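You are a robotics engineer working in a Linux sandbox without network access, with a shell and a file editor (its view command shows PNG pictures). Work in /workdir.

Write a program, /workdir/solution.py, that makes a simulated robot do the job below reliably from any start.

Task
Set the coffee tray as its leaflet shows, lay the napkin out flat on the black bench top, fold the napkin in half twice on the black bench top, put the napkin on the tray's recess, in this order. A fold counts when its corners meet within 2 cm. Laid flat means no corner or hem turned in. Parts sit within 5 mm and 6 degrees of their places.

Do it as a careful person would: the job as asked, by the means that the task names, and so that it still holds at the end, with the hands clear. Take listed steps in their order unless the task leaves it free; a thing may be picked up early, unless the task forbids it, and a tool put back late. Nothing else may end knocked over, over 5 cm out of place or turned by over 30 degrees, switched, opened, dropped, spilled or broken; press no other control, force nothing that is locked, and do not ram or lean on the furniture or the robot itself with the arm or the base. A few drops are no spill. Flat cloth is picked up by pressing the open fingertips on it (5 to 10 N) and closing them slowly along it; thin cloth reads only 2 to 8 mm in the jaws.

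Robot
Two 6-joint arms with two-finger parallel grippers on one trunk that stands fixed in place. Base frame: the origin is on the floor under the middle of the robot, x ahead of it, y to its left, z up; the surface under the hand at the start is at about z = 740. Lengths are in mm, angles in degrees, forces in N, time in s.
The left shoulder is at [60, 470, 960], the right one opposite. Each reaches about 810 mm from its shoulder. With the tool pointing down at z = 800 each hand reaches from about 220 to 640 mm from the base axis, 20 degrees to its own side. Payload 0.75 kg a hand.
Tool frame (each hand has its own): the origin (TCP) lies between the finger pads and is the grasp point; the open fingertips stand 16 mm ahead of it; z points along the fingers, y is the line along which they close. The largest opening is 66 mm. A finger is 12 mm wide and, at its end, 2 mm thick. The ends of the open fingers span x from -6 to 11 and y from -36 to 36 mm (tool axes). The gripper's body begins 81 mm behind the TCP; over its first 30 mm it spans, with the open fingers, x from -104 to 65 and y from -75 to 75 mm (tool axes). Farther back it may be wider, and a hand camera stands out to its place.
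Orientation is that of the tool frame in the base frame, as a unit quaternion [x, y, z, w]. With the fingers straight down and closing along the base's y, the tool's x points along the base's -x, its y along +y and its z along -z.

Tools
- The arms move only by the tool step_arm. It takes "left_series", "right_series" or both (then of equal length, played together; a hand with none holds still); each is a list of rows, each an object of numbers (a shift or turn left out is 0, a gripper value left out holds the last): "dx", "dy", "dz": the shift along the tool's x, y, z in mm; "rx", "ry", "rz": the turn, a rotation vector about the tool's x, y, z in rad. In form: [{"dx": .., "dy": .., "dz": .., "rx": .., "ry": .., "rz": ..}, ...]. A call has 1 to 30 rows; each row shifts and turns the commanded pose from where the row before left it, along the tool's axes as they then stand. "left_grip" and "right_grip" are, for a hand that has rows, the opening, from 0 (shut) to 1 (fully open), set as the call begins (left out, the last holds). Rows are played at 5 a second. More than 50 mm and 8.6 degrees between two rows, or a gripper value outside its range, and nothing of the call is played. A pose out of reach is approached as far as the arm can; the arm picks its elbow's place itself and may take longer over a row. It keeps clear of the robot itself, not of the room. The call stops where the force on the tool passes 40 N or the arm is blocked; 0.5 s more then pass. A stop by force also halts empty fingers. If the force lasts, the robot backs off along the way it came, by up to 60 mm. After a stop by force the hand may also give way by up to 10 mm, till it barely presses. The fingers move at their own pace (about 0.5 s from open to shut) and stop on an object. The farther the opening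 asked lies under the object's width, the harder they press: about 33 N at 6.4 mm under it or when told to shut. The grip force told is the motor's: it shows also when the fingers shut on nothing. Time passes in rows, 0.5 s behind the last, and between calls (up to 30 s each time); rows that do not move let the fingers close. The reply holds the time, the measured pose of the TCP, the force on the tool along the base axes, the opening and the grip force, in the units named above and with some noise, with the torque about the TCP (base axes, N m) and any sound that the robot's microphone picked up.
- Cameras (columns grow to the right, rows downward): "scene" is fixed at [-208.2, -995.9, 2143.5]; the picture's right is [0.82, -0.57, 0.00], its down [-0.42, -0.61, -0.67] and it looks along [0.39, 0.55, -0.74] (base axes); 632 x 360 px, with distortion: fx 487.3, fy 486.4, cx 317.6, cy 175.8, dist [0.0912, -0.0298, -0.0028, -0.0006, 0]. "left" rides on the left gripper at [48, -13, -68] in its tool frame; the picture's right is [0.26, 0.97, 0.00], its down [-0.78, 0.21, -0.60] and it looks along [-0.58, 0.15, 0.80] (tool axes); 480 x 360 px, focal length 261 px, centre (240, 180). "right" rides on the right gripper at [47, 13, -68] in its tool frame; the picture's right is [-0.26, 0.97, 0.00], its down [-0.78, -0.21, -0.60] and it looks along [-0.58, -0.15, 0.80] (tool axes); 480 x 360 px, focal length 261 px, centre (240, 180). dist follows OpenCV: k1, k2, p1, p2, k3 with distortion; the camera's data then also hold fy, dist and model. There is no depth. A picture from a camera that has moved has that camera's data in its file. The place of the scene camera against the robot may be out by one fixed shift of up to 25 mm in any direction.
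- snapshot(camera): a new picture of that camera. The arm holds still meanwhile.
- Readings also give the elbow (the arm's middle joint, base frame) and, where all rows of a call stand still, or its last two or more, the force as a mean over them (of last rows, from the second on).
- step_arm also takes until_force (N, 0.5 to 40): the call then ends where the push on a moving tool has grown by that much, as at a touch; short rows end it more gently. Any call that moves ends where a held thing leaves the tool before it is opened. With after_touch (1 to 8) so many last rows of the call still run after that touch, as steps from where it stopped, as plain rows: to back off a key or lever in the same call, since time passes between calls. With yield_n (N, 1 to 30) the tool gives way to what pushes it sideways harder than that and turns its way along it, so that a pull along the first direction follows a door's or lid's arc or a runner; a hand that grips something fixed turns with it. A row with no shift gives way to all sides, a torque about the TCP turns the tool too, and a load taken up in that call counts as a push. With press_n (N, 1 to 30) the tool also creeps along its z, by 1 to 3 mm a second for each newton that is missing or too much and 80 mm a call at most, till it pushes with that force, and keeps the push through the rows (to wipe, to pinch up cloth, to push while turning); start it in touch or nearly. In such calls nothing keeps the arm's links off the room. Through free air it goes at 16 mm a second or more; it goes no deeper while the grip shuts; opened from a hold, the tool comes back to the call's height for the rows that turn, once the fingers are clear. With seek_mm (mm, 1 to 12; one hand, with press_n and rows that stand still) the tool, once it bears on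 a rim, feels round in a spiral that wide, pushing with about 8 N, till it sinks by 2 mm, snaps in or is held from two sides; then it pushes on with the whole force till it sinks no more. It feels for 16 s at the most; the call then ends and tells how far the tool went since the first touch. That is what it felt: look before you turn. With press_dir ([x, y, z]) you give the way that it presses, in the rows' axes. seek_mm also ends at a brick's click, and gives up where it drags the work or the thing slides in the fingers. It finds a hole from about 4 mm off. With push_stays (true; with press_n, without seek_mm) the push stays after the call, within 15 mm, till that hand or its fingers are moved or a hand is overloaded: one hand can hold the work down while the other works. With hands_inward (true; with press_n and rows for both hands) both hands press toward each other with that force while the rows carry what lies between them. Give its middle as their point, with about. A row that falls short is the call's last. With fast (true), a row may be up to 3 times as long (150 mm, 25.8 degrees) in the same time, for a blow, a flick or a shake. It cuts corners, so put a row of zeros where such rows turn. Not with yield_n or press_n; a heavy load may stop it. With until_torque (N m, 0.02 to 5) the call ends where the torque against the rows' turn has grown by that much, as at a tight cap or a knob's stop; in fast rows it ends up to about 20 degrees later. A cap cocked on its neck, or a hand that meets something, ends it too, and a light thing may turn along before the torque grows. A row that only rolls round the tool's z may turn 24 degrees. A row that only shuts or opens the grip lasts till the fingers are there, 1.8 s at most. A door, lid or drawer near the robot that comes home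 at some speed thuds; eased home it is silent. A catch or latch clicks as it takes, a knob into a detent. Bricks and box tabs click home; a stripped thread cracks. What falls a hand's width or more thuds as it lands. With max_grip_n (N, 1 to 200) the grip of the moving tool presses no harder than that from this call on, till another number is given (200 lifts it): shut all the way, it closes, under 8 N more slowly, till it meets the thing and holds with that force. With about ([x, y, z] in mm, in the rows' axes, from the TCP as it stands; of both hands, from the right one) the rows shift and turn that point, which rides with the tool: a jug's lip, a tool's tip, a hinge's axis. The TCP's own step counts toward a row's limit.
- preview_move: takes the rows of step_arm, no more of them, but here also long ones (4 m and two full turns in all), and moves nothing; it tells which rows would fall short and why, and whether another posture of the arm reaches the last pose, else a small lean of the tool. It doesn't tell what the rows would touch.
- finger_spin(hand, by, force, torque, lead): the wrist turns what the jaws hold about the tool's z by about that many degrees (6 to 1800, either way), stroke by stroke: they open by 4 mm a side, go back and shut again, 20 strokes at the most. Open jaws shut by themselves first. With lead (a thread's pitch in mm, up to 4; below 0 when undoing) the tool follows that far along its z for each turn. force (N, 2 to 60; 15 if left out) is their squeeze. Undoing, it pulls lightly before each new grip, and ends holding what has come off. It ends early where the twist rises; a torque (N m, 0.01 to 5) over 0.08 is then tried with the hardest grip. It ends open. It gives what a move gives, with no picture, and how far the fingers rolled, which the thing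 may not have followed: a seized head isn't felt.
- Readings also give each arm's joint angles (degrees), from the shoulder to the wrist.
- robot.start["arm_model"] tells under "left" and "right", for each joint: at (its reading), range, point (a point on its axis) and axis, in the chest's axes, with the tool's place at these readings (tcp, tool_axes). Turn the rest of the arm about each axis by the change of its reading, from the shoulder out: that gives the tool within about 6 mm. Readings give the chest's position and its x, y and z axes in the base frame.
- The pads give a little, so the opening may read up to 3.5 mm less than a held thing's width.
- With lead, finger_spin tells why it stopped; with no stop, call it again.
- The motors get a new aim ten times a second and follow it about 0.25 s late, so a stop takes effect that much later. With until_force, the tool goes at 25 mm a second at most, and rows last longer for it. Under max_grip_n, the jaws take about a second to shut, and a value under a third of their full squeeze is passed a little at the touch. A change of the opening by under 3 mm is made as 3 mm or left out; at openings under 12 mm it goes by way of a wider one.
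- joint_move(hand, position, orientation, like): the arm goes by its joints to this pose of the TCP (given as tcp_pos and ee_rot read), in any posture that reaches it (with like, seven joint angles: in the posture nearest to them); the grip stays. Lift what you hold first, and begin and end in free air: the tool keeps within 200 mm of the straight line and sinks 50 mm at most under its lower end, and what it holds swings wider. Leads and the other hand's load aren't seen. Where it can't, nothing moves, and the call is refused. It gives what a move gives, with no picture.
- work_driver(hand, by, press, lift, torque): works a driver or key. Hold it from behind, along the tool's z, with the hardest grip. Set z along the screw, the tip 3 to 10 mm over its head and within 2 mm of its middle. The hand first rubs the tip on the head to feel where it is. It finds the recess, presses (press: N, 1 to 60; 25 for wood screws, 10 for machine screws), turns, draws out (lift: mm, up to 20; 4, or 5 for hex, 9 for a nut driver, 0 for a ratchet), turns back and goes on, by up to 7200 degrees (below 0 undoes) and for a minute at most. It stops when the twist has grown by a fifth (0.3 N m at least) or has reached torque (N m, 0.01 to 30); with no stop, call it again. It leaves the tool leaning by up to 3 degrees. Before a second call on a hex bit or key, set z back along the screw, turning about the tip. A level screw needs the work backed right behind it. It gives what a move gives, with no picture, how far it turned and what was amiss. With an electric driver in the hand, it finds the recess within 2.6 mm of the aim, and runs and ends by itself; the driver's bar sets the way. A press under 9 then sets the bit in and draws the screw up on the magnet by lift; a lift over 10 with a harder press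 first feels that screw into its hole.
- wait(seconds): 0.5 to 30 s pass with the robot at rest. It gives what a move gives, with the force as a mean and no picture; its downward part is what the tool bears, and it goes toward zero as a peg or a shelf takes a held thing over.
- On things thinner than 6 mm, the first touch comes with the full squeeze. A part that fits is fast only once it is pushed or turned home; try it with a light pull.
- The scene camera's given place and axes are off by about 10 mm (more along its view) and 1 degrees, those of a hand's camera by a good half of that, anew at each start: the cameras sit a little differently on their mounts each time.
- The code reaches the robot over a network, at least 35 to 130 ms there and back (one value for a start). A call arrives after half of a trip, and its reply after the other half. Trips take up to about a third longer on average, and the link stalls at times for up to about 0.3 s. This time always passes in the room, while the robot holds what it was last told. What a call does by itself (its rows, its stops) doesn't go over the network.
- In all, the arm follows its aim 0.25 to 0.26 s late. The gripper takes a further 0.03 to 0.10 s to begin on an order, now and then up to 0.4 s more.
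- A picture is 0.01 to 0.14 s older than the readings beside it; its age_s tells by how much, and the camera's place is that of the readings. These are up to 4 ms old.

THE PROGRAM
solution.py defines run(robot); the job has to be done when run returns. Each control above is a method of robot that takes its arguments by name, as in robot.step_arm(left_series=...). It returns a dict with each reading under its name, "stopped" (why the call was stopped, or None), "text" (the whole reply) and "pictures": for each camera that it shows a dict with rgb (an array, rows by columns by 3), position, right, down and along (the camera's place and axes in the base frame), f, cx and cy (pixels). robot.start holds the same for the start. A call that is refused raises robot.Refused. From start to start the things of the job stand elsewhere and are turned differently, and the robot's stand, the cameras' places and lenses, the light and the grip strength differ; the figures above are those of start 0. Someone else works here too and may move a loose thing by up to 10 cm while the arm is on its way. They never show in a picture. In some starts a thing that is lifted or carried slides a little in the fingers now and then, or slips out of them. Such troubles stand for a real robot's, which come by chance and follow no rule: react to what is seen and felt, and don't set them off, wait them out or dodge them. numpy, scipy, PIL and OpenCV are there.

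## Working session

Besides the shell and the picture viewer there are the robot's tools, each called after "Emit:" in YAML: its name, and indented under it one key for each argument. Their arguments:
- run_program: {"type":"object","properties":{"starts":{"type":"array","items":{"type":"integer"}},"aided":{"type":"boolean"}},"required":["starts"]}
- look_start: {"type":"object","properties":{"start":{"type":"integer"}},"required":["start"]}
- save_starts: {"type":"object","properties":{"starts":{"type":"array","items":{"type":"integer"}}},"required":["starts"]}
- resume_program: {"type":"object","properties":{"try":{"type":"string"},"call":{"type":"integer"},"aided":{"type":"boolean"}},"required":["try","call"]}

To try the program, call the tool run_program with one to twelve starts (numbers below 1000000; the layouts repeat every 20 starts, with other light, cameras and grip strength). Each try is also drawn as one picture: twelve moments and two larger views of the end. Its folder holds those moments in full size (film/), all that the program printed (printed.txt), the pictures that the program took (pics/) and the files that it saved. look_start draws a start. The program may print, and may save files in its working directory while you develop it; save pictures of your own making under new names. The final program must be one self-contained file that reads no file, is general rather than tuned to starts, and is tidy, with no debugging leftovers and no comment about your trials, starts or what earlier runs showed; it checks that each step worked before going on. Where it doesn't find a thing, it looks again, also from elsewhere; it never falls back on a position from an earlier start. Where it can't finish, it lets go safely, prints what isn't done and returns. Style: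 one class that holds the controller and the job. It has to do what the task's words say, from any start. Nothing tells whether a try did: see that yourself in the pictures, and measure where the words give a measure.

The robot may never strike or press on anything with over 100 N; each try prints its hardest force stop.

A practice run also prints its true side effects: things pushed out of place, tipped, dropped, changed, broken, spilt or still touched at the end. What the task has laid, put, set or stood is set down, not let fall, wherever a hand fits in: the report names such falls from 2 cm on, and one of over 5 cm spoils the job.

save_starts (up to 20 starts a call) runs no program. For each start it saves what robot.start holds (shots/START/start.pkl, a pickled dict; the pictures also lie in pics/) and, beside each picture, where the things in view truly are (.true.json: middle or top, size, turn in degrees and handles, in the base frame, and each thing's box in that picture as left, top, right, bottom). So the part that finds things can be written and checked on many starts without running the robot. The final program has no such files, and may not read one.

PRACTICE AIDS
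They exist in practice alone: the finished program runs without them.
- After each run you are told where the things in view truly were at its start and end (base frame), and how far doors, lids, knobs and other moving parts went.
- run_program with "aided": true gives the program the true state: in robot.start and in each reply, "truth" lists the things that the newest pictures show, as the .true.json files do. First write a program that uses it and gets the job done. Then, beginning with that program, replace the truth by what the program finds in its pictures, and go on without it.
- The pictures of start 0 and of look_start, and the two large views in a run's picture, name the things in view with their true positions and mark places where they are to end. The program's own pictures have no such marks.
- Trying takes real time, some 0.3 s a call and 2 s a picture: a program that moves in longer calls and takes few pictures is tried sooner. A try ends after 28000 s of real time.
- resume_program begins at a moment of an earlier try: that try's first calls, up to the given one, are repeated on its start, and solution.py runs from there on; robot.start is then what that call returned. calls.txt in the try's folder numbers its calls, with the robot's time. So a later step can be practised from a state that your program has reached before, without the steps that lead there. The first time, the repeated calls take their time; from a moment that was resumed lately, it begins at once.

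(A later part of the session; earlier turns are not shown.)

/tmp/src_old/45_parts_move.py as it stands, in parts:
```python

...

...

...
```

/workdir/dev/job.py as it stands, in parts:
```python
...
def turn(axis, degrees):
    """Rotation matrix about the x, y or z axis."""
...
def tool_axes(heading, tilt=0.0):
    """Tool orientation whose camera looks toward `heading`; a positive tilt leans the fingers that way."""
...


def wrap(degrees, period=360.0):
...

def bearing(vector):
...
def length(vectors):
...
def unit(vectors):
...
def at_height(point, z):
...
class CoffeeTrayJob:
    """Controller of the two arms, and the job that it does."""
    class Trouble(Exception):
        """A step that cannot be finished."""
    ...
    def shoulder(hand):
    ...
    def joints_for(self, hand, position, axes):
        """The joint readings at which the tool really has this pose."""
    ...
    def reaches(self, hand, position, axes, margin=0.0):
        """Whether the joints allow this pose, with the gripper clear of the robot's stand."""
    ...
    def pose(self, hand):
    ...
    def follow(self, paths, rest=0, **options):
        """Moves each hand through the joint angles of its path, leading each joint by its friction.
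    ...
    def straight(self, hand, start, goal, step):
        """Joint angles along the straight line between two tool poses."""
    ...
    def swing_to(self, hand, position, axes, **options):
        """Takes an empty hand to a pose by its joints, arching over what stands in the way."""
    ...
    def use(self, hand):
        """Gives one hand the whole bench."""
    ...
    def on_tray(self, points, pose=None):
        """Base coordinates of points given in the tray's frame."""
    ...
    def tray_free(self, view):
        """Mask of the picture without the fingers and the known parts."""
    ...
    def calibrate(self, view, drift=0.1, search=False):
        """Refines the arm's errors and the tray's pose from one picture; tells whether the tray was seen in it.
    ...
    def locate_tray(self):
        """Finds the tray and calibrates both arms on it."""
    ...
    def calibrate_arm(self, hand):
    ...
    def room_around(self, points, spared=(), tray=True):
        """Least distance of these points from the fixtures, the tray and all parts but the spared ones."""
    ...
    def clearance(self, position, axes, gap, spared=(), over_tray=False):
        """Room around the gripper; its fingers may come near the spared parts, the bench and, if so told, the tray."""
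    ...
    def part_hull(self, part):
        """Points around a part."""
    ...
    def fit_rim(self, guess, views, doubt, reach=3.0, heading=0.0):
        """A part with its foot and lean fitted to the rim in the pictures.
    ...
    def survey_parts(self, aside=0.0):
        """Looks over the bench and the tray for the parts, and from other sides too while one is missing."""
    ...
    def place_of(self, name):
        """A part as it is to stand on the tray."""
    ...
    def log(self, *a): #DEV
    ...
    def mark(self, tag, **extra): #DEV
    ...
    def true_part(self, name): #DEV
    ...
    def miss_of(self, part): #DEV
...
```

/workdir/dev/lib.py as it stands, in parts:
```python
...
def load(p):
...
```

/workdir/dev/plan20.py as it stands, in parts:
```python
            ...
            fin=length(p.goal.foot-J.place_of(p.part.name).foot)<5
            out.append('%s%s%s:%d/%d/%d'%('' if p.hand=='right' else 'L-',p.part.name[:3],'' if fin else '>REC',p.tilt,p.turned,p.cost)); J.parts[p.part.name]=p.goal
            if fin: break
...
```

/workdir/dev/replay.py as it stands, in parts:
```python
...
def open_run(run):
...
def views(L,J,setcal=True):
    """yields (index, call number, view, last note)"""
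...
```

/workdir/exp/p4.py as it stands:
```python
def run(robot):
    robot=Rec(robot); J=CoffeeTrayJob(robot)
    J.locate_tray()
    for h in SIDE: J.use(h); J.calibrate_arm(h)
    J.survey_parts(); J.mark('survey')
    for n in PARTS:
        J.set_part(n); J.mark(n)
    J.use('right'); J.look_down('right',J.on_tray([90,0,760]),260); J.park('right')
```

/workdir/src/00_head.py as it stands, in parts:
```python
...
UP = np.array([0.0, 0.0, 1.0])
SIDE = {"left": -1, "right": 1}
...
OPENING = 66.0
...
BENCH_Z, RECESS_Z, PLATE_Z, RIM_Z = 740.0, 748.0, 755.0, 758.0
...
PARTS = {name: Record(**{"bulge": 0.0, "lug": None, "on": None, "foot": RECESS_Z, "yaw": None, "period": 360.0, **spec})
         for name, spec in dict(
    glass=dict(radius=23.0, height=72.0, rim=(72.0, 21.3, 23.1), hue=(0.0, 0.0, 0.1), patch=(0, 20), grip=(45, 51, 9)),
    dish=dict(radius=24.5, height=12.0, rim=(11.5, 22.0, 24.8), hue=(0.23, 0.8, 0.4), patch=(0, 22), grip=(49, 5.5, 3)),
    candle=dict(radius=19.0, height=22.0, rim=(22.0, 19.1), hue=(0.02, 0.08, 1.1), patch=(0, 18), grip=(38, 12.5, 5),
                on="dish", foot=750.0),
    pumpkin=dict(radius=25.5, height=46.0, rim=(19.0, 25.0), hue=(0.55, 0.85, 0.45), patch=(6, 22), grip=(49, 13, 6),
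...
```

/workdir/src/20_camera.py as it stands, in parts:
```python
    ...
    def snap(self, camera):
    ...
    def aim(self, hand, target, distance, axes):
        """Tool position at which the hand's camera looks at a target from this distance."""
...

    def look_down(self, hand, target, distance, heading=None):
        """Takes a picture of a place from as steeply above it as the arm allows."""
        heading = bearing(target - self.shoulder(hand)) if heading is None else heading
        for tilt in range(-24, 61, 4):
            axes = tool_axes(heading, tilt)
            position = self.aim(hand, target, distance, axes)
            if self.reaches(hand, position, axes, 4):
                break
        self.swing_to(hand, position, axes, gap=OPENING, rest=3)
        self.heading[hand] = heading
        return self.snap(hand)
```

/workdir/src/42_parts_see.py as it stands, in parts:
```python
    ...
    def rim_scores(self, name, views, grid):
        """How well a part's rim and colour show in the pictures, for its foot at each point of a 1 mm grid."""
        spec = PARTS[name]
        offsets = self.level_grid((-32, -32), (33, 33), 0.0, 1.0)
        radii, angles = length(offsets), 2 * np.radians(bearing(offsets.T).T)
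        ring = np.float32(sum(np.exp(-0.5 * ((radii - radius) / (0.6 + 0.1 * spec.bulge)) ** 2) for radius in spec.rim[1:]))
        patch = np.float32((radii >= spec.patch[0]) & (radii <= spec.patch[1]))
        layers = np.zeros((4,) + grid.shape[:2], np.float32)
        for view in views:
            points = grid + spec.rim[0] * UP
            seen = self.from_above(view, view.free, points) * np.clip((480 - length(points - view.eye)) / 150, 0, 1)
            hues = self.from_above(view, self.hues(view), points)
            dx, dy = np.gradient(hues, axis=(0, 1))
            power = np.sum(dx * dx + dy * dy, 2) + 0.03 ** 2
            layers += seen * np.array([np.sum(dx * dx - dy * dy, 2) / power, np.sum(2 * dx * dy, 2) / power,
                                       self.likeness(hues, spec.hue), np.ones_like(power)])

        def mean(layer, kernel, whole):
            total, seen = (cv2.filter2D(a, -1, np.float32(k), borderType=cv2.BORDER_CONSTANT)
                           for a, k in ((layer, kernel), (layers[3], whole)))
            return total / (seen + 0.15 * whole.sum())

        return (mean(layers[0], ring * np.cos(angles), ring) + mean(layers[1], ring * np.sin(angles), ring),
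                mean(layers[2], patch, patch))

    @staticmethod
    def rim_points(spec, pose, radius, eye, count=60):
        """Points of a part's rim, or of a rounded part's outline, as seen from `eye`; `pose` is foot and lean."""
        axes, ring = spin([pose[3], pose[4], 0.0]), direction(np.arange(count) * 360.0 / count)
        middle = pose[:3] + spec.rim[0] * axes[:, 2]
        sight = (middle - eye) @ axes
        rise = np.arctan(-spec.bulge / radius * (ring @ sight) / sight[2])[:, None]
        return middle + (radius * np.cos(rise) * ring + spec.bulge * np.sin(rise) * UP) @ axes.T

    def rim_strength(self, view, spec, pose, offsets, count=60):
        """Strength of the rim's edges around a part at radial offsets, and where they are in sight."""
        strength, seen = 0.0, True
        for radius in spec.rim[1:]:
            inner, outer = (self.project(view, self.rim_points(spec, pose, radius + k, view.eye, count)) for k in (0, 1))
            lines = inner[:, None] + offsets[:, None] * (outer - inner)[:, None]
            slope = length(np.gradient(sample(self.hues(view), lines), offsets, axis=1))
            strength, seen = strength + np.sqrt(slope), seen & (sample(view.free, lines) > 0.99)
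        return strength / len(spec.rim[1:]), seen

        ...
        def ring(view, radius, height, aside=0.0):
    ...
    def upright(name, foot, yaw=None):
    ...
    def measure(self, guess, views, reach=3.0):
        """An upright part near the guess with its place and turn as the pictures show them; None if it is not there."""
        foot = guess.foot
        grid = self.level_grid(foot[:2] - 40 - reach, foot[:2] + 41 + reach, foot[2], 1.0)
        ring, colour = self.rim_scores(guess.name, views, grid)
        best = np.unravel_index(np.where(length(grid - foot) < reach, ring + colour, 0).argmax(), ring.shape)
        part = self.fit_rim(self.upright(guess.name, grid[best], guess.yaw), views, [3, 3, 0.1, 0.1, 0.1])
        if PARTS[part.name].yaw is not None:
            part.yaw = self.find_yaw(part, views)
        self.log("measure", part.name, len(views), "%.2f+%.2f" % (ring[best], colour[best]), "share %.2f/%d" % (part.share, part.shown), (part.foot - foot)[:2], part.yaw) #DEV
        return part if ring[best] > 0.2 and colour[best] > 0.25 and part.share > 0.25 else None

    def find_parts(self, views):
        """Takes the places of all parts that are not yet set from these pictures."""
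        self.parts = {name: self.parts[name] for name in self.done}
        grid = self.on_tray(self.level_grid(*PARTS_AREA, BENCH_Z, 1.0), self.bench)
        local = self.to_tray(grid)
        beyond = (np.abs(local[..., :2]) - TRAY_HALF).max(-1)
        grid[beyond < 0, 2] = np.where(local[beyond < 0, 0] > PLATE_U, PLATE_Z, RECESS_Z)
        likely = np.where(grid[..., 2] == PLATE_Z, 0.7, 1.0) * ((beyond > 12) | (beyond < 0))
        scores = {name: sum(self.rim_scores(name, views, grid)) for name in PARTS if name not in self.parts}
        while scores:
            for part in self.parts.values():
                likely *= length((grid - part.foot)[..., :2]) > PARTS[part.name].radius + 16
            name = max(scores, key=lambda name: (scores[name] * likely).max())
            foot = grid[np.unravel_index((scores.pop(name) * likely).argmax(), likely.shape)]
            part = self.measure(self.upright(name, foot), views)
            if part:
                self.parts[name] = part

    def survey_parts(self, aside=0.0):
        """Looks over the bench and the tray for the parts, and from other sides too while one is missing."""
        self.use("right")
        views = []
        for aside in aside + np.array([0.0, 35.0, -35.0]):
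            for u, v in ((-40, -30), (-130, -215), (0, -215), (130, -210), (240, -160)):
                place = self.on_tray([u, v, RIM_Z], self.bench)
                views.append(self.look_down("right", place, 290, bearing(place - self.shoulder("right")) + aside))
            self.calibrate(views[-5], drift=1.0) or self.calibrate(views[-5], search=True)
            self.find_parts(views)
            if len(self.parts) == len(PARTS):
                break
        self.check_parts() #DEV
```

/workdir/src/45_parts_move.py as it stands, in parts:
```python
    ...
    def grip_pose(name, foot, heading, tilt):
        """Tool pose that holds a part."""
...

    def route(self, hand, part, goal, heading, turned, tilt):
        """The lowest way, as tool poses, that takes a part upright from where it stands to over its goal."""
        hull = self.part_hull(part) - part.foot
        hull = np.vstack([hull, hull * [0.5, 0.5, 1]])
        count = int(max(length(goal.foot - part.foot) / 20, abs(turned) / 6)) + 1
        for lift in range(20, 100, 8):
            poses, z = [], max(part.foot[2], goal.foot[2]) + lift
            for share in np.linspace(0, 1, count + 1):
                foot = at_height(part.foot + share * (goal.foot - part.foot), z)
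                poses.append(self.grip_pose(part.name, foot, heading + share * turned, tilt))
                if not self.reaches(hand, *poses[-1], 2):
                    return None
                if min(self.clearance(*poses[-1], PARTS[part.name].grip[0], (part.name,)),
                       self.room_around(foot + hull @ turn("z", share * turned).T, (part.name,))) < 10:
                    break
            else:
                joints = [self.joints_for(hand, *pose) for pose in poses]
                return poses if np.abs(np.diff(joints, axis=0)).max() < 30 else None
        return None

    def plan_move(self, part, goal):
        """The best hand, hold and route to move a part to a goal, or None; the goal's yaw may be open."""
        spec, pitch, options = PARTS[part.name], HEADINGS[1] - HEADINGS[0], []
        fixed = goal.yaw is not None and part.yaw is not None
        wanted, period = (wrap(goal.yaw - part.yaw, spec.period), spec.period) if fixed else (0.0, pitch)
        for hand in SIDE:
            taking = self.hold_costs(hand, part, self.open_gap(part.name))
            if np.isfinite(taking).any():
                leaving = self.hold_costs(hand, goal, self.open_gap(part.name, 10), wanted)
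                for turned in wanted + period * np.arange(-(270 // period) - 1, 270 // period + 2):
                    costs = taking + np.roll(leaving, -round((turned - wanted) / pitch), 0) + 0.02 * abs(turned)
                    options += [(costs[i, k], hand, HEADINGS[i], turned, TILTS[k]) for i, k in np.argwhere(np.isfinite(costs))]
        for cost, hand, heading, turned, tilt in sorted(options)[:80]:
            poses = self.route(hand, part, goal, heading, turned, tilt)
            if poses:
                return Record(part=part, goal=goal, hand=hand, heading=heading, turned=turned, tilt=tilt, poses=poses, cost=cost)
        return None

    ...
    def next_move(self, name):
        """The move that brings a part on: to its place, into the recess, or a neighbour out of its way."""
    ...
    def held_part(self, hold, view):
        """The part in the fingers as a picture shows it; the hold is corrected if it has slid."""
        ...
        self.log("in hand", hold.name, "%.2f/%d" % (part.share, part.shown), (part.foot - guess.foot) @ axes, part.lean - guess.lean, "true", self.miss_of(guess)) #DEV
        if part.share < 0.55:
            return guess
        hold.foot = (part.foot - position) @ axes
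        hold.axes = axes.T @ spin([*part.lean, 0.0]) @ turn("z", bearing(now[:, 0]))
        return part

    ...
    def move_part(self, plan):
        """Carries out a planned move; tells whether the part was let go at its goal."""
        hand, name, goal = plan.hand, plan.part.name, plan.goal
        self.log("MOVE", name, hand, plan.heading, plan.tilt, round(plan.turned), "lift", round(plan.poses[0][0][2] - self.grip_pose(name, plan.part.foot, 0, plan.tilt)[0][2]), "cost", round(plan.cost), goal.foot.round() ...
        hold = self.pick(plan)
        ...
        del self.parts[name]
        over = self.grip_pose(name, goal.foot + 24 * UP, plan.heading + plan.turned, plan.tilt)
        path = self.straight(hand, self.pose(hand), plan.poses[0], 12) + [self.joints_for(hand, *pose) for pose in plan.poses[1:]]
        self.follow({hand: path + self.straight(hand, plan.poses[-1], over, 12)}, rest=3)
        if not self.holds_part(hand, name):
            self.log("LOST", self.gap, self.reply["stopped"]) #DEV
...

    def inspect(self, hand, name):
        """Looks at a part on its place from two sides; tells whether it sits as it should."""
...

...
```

```bash
cd /workdir; python3 - <<'E'
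def sub(f,a,b,c=1):
    s=open(f).read(); assert s.count(a)>=1,(f,a); open(f,'w').write(s.replace(a,b) if c==0 else s.replace(a,b,c))
def between(f,a,b,new):
    s=open(f).read(); i=s.index(a); j=s.index(b,i) if b else len(s); open(f,'w').write(s[:i]+new+s[j:])
sub('src/00_head.py','on="dish", foot=750.0','on="dish", foot=752.0')
sub('src/00_head.py','(38, 12.5, 5)','(38, 11, 5)')
between('src/20_camera.py','    def look_down(',None,'''    def look_down(self, hand, target, distance, heading=None):
        """Takes a picture of a place from as steeply above it as the arm allows, with a heading near the given one."""
        outward = bearing(target - self.shoulder(hand))
        aside = 0.0 if heading is None else wrap(heading - outward)
        for share, tilt in itertools.product((1.0, 0.7, 0.4, 0.0), range(-24, 45, 4)):
            axes = tool_axes(outward + share * aside, tilt)
            position = self.aim(hand, target, distance, axes)
            position[2] = max(position[2], BENCH_Z + 125)
            if self.reaches(hand, position, axes, 5) and self.clearance(position, axes, OPENING) > 25:
                self.swing_to(hand, position, axes, gap=OPENING, rest=3)
                self.heading[hand] = outward + share * aside
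                return self.snap(hand)
        return self.look_down(hand, target + 0.1 * at_height([400.0, 0.0] - target[:2], 0), distance + 15, heading)
''')
p='src/42_parts_see.py'
between(p,'        middle = pose[:3] + spec.rim[0]','    def rim_strength(','''        middle = pose[:3] + spec.rim[0] * axes[:, 2]
        rise = np.zeros((count, 1))
        if spec.bulge:
            sight = (eye - middle) @ axes / [radius, radius, spec.bulge]
            level = ring @ sight[:, None]
            rise = np.arcsin(np.minimum(1 / np.hypot(level, sight[2]), 1)) - np.arctan2(level, sight[2])
        return middle + (radius * np.cos(rise) * ring + spec.bulge * np.sin(rise) * UP) @ axes.T

''')
sub(p,'''        return (mean(layers[0], ring * np.cos(angles), ring) + mean(layers[1], ring * np.sin(angles), ring),
                mean(layers[2], patch, patch))
''','''        edge = mean(layers[0], ring * np.cos(angles), ring) + mean(layers[1], ring * np.sin(angles), ring)
        return edge, mean(layers[2], patch, patch) if name != "glass" else np.full_like(edge, 0.3)
''')
E
cat > dev/survt.py <<'E'
from partlib import *
import sys
def groups(run):
    L,J=open_run(run); st,e=pickle.load(open(f'/workdir/runs/{run}/ck_survey.pkl','rb')); J.sightings=st['sightings']; J.estimate=st['estimate']; J.log=lambda *a:None
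    V=[];last=-9; first=int([l for l in open(f'/workdir/runs/{run}/log.txt') if 'CHECKPOINT survey' in l][0].split()[-1])
    ends={}
    for l in open(f'/workdir/runs/{run}/log.txt'):
        w=l.split()
        if len(w)>4 and w[2]=='measure' and w[4]=='5': ends[int(w[1][1:])]=1
    allv=[]
    for i,n,v,note in views(L,J,False):
        if v.camera!='right': continue
        allv.append(v); allv=allv[-5:]
        if n in ends:
            T={t['name']:t for u in allv for t in u.truth}
            yield J,n,list(allv),T
if __name__=='__main__':
  for run in sys.argv[1:]:
    k=0
    for J,n,V,T in groups(run):
        k+=1
        if k>4: break
        J.reply={'truth':list(T.values())}; J.parts={}; J.done=[]
        for m in PARTS:
            t=J.true_part(m)
            if t and length(t[0]-J.place_of(m).foot)<9: J.done.append(m); J.parts[m]=J.place_of(m)
        msgs=[]; J.log=lambda *a:msgs.append(a)
        J.find_parts(V); bad=[]
        for m in PARTS:
            t=J.true_part(m)
            if m in J.done or not t: continue
            if m not in J.parts or length(t[0]-J.parts[m].foot)>3: bad.append((m,m in J.parts and J.miss_of(J.parts[m]),t[2],[a[3:5] for a in msgs if a[1]==m]))
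        print(run,n,[a[3:5] for a in msgs if a[1]=='glass'],bad)
E
python3 dev/build.py exp/p4.py; cd dev; python3 survt.py 033_start{0,1,2,5,11,13}
```

```text
033_start0 49 [('0.64+0.30', 'share 0.21/120')] [('glass', False, 0, [('0.64+0.30', 'share 0.21/120')])]
033_start0 63 [('0.64+0.30', 'share 0.17/120')] [('glass', False, 0, [('0.64+0.30', 'share 0.17/120')])]
033_start0 101 [] []
033_start0 131 [] []
033_start1 51 [('0.40+0.30', 'share 0.18/60')] [('glass', False, 0, [('0.40+0.30', 'share 0.18/60')])]
033_start2 50 [('0.44+0.30', 'share 0.47/120')] []
033_start2 104 [] []
033_start2 281 [] [('jug', False, 81, [('0.09+0.87', 'share 0.12/103')])]
033_start2 311 [] [('jug', False, 81, [('0.12+0.86', 'share 0.12/106')])]
033_start5 49 [('0.60+0.30', 'share 0.70/180')] []
033_start5 63 [('0.59+0.30', 'share 0.18/120')] [('glass', False, 0, [('0.59+0.30', 'share 0.18/120')])]
033_start5 87 [('0.43+0.30', 'share 0.64/102')] []
033_start5 117 [('0.51+0.30', 'share 0.27/109')] [('glass', '[-15.9  -4.8  -0. ] y t0', 0, [('0.51+0.30', 'share 0.27/109')])]
033_start11 51 [('0.61+0.30', 'share 0.21/112')] [('glass', False, 0, [('0.61+0.30', 'share 0.21/112')]), ('dish', '[ 4.  -0.8 -0. ] y t0', 0, [('0.82+0.58', 'share 0.41/133')])]
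033_start13 51 [('0.42+0.30', 'share 0.30/60')] [('glass', '[ 187.5 -295.7   -8. ] y t0', 0, [('0.42+0.30', 'share 0.30/60')])]
033_start13 83 [('0.60+0.30', 'share 0.82/60')] []
033_start13 114 [('0.67+0.30', 'share 0.85/60')] []
033_start13 145 [('0.68+0.30', 'share 0.98/60')] []
```

```bash
cd /workdir; cat > dev/ed.py <<'E'
def sub(f,a,b,c=1):
    f='/workdir/src/'+f if '/' not in f else f
    s=open(f).read(); assert s.count(a)>=1,(f,a); open(f,'w').write(s.replace(a,b) if c==0 else s.replace(a,b,c))
def between(f,a,b,new):
    f='/workdir/src/'+f if '/' not in f else f
    s=open(f).read(); i=s.index(a); j=s.index(b,i) if b else len(s); open(f,'w').write(s[:i]+new+s[j:])
E
python3 - <<'E'
import sys; sys.path.insert(0,'dev')
from ed import *
p='42_parts_see.py'
between(p,'        while scores:','    def survey_parts','''        tries = dict.fromkeys(scores, 10)
        while tries:
            for part in self.parts.values():
                likely *= length((grid - part.foot)[..., :2]) > PARTS[part.name].radius + 16
            name = max(tries, key=lambda name: (scores[name] * likely).max())
            foot = grid[np.unravel_index((scores[name] * likely).argmax(), likely.shape)]
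            part = self.measure(self.upright(name, foot), views)
            scores[name] *= length(grid - foot) > 10
            tries[name] -= 1
            if part:
                self.parts[name] = part
            if part or not tries[name]:
                del tries[name]

''')
sub(p,'''        return part if ring[best] > 0.2 and colour[best] > 0.25 and part.share > 0.25 else None''',
'''        least = 0.4 if part.name == "glass" else 0.25
        return part if ring[best] > 0.2 and colour[best] > 0.25 and part.share > least else None''')
E
python3 dev/build.py exp/p4.py; cd dev; python3 survt.py 033_start{0,1,2,5,11,13} | cut -c1-330
```

```text
033_start0 49 [('0.64+0.30', 'share 0.21/120'), ('0.32+0.30', 'share 0.29/48'), ('0.38+0.30', 'share 0.38/26'), ('0.36+0.30', 'share 0.42/180')] []
033_start0 63 [('0.64+0.30', 'share 0.17/120'), ('0.36+0.30', 'share 0.24/45'), ('0.38+0.30', 'share 0.39/148'), ('0.36+0.30', 'share 0.13/60'), ('0.34+0.30', 'share 0.40/25'), ('0.28+0.30', 'share 0.36/22'), ('0.28+0.30', 'share 0.26/47'), ('0.27+0.30', 'share 0.15/97'), ('0.21+0.30', 'share 0.12/86'), ('0.24+0.30', 'share 0.25
033_start0 101 [] []
033_start0 131 [] []
033_start1 51 [('0.40+0.30', 'share 0.18/60'), ('0.38+0.30', 'share 0.43/23')] [('glass', '[ 9.6 94.8 -0. ] y t0', 0, [('0.40+0.30', 'share 0.18/60'), ('0.38+0.30', 'share 0.43/23')])]
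033_start2 50 [('0.44+0.30', 'share 0.47/120')] []
033_start2 104 [] []
033_start2 281 [] [('jug', False, 81, [('0.09+0.87', 'share 0.12/103'), ('0.17+0.71', 'share 0.23/60'), ('0.14+0.73', 'share 0.15/60'), ('0.09+0.74', 'share 0.15/139'), ('0.17+0.70', 'share 0.21/90'), ('0.22+0.63', 'share 0.10/96'), ('0.05+0.81', 'share 0.13/102'), ('0.10+0.75', 'share 0.08/60'), ('0.10+0.75', 'share 0.17/60'), 
033_start2 311 [] [('jug', False, 81, [('0.12+0.86', 'share 0.12/106'), ('0.17+0.71', 'share 0.19/70'), ('0.16+0.74', 'share 0.32/38'), ('0.12+0.71', 'share 0.12/60'), ('0.17+0.64', 'share 0.23/61'), ('0.11+0.72', 'share 0.18/60'), ('0.02+0.83', 'share 0.13/111'), ('0.09+0.74', 'share 0.15/123'), ('0.17+0.66', 'share 0.25/93'), 
033_start5 49 [('0.60+0.30', 'share 0.70/180')] []
033_start5 63 [('0.59+0.30', 'share 0.18/120'), ('0.43+0.30', 'share 0.65/101')] []
033_start5 87 [('0.43+0.30', 'share 0.64/102')] []
033_start5 117 [('0.51+0.30', 'share 0.27/109'), ('0.57+0.30', 'share 0.23/120'), ('0.43+0.30', 'share 0.61/119')] []
033_start11 51 [('0.61+0.30', 'share 0.21/112'), ('0.38+0.30', 'share 0.41/37')] [('glass', '[ 430.2 -105.4   -0. ] y t0', 0, [('0.61+0.30', 'share 0.21/112'), ('0.38+0.30', 'share 0.41/37')]), ('dish', '[ 4.  -0.8 -0. ] y t0', 0, [('0.82+0.58', 'share 0.41/133')])]
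033_start13 51 [('0.42+0.30', 'share 0.30/60'), ('0.41+0.30', 'share 0.18/60'), ('0.40+0.30', 'share 0.27/60'), ('0.34+0.30', 'share 0.66/180')] []
033_start13 83 [('0.60+0.30', 'share 0.82/60')] []
033_start13 114 [('0.67+0.30', 'share 0.85/60')] []
033_start13 145 [('0.68+0.30', 'share 0.98/60')] []
```

```bash
cd /workdir; python3 - <<'E'
import sys; sys.path.insert(0,'dev')
from ed import *
p='42_parts_see.py'
between(p,'        scores = {name: sum(self.rim_scores','    def survey_parts','''        for names in (set(PARTS) - {"glass"}, {"glass"}):
            scores = {name: sum(self.rim_scores(name, views, grid)) for name in names - set(self.parts)}
            while scores:
                for part in self.parts.values():
                    likely *= length((grid - part.foot)[..., :2]) > PARTS[part.name].radius + 16
                name = max(scores, key=lambda name: (scores[name] * likely).max())
                score, found = scores.pop(name) * likely, []
                while len(found) < 5 and not (any(found) and name != "glass"):
                    foot = grid[np.unravel_index(score.argmax(), score.shape)]
                    found.append(self.measure(self.upright(name, foot), views))
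                    score *= length(grid - foot) > 10
                if any(found):
                    self.parts[name] = max(filter(None, found), key=lambda part: part.share ** 2 * part.shown)
            views = [Record(**{**vars(view), "free": self.tray_free(view)}) for view in views]

''')
sub(p,'''        least = 0.4 if part.name == "glass" else 0.25
        return part if ring[best] > 0.2 and colour[best] > 0.25 and part.share > least else None''',
'''        clear = part.share > 0.25 and part.share * part.shown > min(10 * len(views), 30)
        return part if clear and ring[best] > 0.2 and colour[best] > 0.25 else None''')
sub(p,'''        return edge, mean(layers[2], patch, patch) if name != "glass" else np.full_like(edge, 0.3)
''','''        colour = mean(layers[2], patch, patch)
        return edge, 0.3 + 0.15 * colour if name == "glass" else colour
''')
E
sed -i "s/print(run,n,\[a\[3:5\] for a in msgs if a\[1\]=='glass'\],bad)/print(run,n,[' '.join(a[3:5]).replace('share','') for a in msgs if a[1]=='glass'],[b[:3] for b in bad])/" dev/survt.py
python3 dev/build.py exp/p4.py; cd dev; python3 survt.py 033_start{0,1,2,5,11,13} | cut -c1-230
```

```text
033_start0 49 ['0.35+0.42  0.44/171', '0.38+0.36  0.38/26', '0.32+0.32  0.29/48', '0.29+0.36  0.27/48', '0.20+0.37  0.14/86'] []
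033_start0 63 ['0.38+0.42  0.39/148', '0.36+0.32  0.24/45', '0.34+0.37  0.40/25', '0.28+0.36  0.26/47', '0.36+0.30  0.13/60'] []
033_start0 101 [] []
033_start0 131 [] []
033_start1 51 ['0.36+0.43  0.45/120', '0.38+0.34  0.35/23', '0.28+0.35  0.19/47', '0.35+0.35  0.30/20', '0.36+0.34  0.25/19'] []
033_start2 50 ['0.44+0.41  0.47/120', '0.30+0.35  0.21/48', '0.36+0.35  0.28/25', '0.37+0.30  0.20/60', '0.27+0.36  0.18/66'] []
033_start2 104 [] []
033_start2 281 [] [('jug', False, 81)]
033_start2 311 [] [('jug', False, 81)]
033_start5 49 ['0.60+0.40  0.70/180', '0.29+0.42  0.12/60', '0.28+0.41  0.20/41', '0.40+0.30  0.17/60', '0.40+0.30  0.41/22'] []
033_start5 63 ['0.30+0.42  0.18/60', '0.30+0.42  0.17/41', '0.28+0.39  0.15/52', '0.42+0.30  0.35/26', '0.41+0.30  0.20/60'] [('glass', False, 0)]
033_start5 87 ['0.36+0.41  0.67/55', '0.36+0.34  0.30/23', '0.41+0.30  0.17/60', '0.26+0.41  0.13/31', '0.38+0.30  0.31/32'] []
033_start5 117 ['0.45+0.38  0.63/60', '0.27+0.38  0.22/74', '0.29+0.42  0.17/60', '0.40+0.30  0.17/60', '0.27+0.42  0.23/43'] []
033_start11 51 ['0.38+0.31  0.41/37', '0.34+0.42  0.51/120', '0.29+0.42  0.23/40', '0.33+0.35  0.24/38', '0.32+0.35  0.05/21'] [('dish', '[ 4.  -0.8 -0. ] y t0', 0)]
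033_start13 51 ['0.42+0.30  0.30/60', '0.34+0.43  0.66/180', '0.41+0.30  0.18/60', '0.40+0.30  0.27/60', '0.29+0.41  0.28/32'] []
033_start13 83 ['0.60+0.30  0.82/60', '0.33+0.39  0.25/40', '0.23+0.37  0.12/81', '0.41+0.30  0.22/60', '0.23+0.38  0.19/75'] []
033_start13 114 ['0.67+0.30  0.85/60', '0.40+0.30  0.28/60', '0.39+0.30  0.27/60', '0.22+0.43  0.10/59', '0.22+0.42  0.10/60'] []
033_start13 145 ['0.68+0.30  0.98/60', '0.44+0.30  0.27/60', '0.46+0.31  0.25/60', '0.33+0.37  0.21/58', '0.26+0.42  0.15/52'] []
```

```bash
cd /workdir; python3 - <<'E'
import sys; sys.path.insert(0,'dev')
from ed import *
m='45_parts_move.py'
between(m,'    def route(','    def plan_move(','''    def route(self, hand, part, goal, heading, turned, tilt):
        """Tool poses that take a part upright to over its goal, as low over the bench as can be; or None."""
        hull = self.part_hull(part) - part.foot
        hull, shift = np.vstack([hull, hull * [0.5, 0.5, 1]]), goal.foot - part.foot
        shares = np.linspace(0, 1, int(max(length(shift) / 14, abs(turned) / 6)) + 2)
        steps = np.abs(np.arange(len(shares)) - np.arange(len(shares))[:, None])
        best, lowest = None, np.inf
        for bow in (0, 25, -25, 50, -50, 80, -80):
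            feet = part.foot + np.outer(shares, shift) + np.outer(np.sin(np.pi * shares), bow * unit(np.cross(shift, UP)))
            feet[:, 2] = np.r_[part.foot[2] + 9, np.full(len(shares) - 2, BENCH_Z + 9), goal.foot[2] + 22]
            for foot, share in zip(feet, shares):
                room = 0.0
                while room < 7.9 and foot[2] < BENCH_Z + 120 and feet[:, 2].mean() + 0.06 * abs(bow) < lowest:
                    pose = self.grip_pose(part.name, foot, heading + share * turned, tilt)
                    room = min(self.clearance(*pose, PARTS[part.name].grip[0], (part.name,)),
                               self.room_around(foot + hull @ turn("z", share * turned).T, (part.name,)))
                    foot[2] += max(8 - room, 3) * (room < 7.9)
                if room < 7.9:
                    break
            else:
                feet[:, 2] = (feet[:, 2] - 14 * np.maximum(steps - 1, 0)).max(1)
                poses = [self.grip_pose(part.name, foot, heading + share * turned, tilt) for foot, share in zip(feet, shares)]
                smooth = np.abs(np.diff([self.joints_for(hand, *pose) for pose in poses], axis=0)).max() < 30
                height = feet[:, 2].mean() + 0.06 * abs(bow)
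                if height < lowest and smooth and all(self.reaches(hand, *pose, 2) for pose in poses):
                    best, lowest = poses, height
                elif not smooth:
                    break
        return best

''')
sub(m,'sorted(options)[:80]','sorted(options)[:40]')
between(m,'        if part.share < 0.55:','        hold.foot = (part','''        if part.share < 0.55 or (length(part.foot - guess.foot) < 3.2 and length(part.lean - guess.lean) < 5.5):
            return guess
''')
sub(m,'''        over = self.grip_pose(name, goal.foot + 24 * UP, plan.heading + plan.turned, plan.tilt)
''','')
sub(m,'''        self.follow({hand: path + self.straight(hand, plan.poses[-1], over, 12)}, rest=3)
''','''        self.follow({hand: path}, rest=3)
''')
sub(m,'''"lift", round(plan.poses[0][0][2] - self.grip_pose(name, plan.part.foot, 0, plan.tilt)[0][2])''','''"lift", round(max(p[0][2] for p in plan.poses) - self.grip_pose(name, plan.part.foot, 0, plan.tilt)[0][2])''')
between(m,'    def inspect(',None,'''    def sits_right(self, name, views):
        """Whether the pictures show a part on its place; its entry is brought up to date, or dropped if it is gone."""
        place = self.place_of(name)
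        part = self.measure(place, views, 12.0)
        if part is None:
            self.parts.pop(name, None)
            return False
        self.parts[name] = part
        free = self.fit_rim(part, views, [3, 3, 3, 0.1, 0.1] if PARTS[name].bulge else [3, 3, 3, 8, 8])
        turned = 0.0 if part.yaw is None else wrap(part.yaw - place.yaw, PARTS[name].period)
        self.log("CHECK", name, (part.foot - place.foot)[:2], "free", free.foot - place.foot, free.lean, "%.2f" % free.share, round(turned, 1), "true", self.miss_of(place)) #DEV
        return length(part.foot - place.foot) < 3.8 and length(free.lean) < 5 and abs(turned) < 4.5

    def look_at_tray(self, hand, target, distance):
        """Two pictures, from different sides, of a place on the tray."""
        outward = bearing(target - self.shoulder(hand))
        views = [self.look_down(hand, target, distance, outward + aside) for aside in (-30, 30)]
        for view, drift in zip(views, (2.0, 0.1)):
            self.calibrate(view, drift)
        return views

    def set_part(self, name):
        """Brings one part to its place, whatever comes between."""
        for attempt in range(9):
            plan = self.next_move(name) if name in self.parts else None
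            if plan is None or not self.move_part(plan):
                self.survey_parts(15.0 * (attempt % 3 - 1))
            elif plan.part.name == name and length(plan.goal.foot - self.place_of(name).foot) < 10:
                if self.sits_right(name, self.look_at_tray(plan.hand, plan.goal.foot + 20 * UP, 215)):
                    self.done.append(name)
                    return
        raise self.Trouble("the %s could not be set" % name)

    def set_tray(self):
        """Sets all parts in the leaflet's order, then looks them over and sets again what has been disturbed."""
        self.survey_parts()
        for name in PARTS:
            self.set_part(name)
            self.mark(name) #DEV
        carriers = [spec.on for spec in PARTS.values()]
        self.use("right")
        views = self.look_at_tray("right", self.on_tray([95.0, 0.0, RIM_Z + 20]), 270)
        for name in PARTS:
            if name not in carriers and not self.sits_right(name, views):
                self.parts[name] = self.place_of(name)
                if not self.sits_right(name, self.look_at_tray("right", self.place_of(name).foot + 20 * UP, 215)):
                    self.done.remove(name)
                    self.set_part(name)
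            self.parts[name] = self.place_of(name)
''')
E
cat > exp/p4.py <<'E'
def run(robot):
    robot=Rec(robot); J=CoffeeTrayJob(robot)
    J.locate_tray()
    for h in SIDE: J.use(h); J.calibrate_arm(h)
    J.mark('survey')
    try: J.set_tray(); J.mark('tray'); J.log('DONE')
    except J.Trouble as e: J.log('TROUBLE',e)
E
python3 dev/build.py exp/p4.py; cd dev; sed -i "s/p.tilt,p.turned,p.cost))/p.tilt,max(q[0][2] for q in p.poses)-J.grip_pose(p.part.name,p.part.foot,0,p.tilt)[0][2],p.cost))/" plan20.py; (python3 plan20.py 0 2 4 6 9 11 > /tmp/a.txt 2>&1 &  python3 plan20.py 12 13 16 18 >/tmp/b.txt 2>&1; wait); cat /tmp/a.txt /tmp/b.txt
```

```text
0 gla:-39/30/33 dis:21/30/26 can:24/34/21 pum:-33/30/34 pot:21/30/24 lid:21/61/18 jug:9/30/22 sau:6/30/13 cup:0/35/7 13
2 gla:-33/30/31 pum>REC:18/30/32 dis>REC:-21/62/39 dis:9/22/16 can:9/34/14 pum:0/22/5 pot:3/30/13 lid:6/61/9 jug:0/30/14 sau:6/30/13 cup:0/35/9 29
4 gla:-39/30/35 dis:21/30/25 can:24/35/23 pum:18/30/22 pot:21/30/20 lid:21/61/18 jug:9/30/17 sau:6/30/17 cup:0/35/8 12
6 gla:-39/30/34 dis:24/30/23 can:24/34/21 pum:-36/30/34 pot:21/30/20 lid:21/61/25 jug:9/30/14 sau:6/30/16 cup:0/35/10 12
9 gla:-39/30/34 dis:21/30/27 can:24/34/22 pum:15/30/16 pot:21/30/21 lid:21/61/21 jug:9/30/23 sau:6/30/13 cup:0/35/14 13
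11 gla:-39/30/34 dis:-39/78/51 can:24/34/22 pum:15/30/14 pot:21/30/23 lid:21/61/21 jug:-15/30/26 sau:6/30/13 cup:0/35/7 16
12 gla:-39/30/34 dis:21/30/25 can:24/34/25 pum:-42/30/47 pot:21/30/23 lid:21/61/20 jug:MISSING sau:6/30/12 cup:0/35/7 14
13 gla>REC:15/30/28 L-gla:21/22/13 dis>REC:0/30/78 dis:48/22/63 can>REC:-27/36/74 can:48/26/59 pum:27/30/30 pot>REC:0/30/22 L-pot:3/22/8 lid>REC:0/30/22 L-lid:6/53/7 jug:-30/30/34 sau:15/30/15 cup:15/35/23 54
16 gla:21/30/14 dis:12/30/21 can>REC:-39/30/48 can:9/26/11 pum:24/30/24 pot:3/30/13 lid:6/61/7 jug:0/30/10 sau:6/30/13 cup:0/35/14 22
18 gla:-36/30/34 dis:21/30/20 can:9/34/14 pum:21/30/20 pot:6/30/10 lid:6/61/8 jug:0/30/10 sau:6/30/13 cup:0/35/8 14
```

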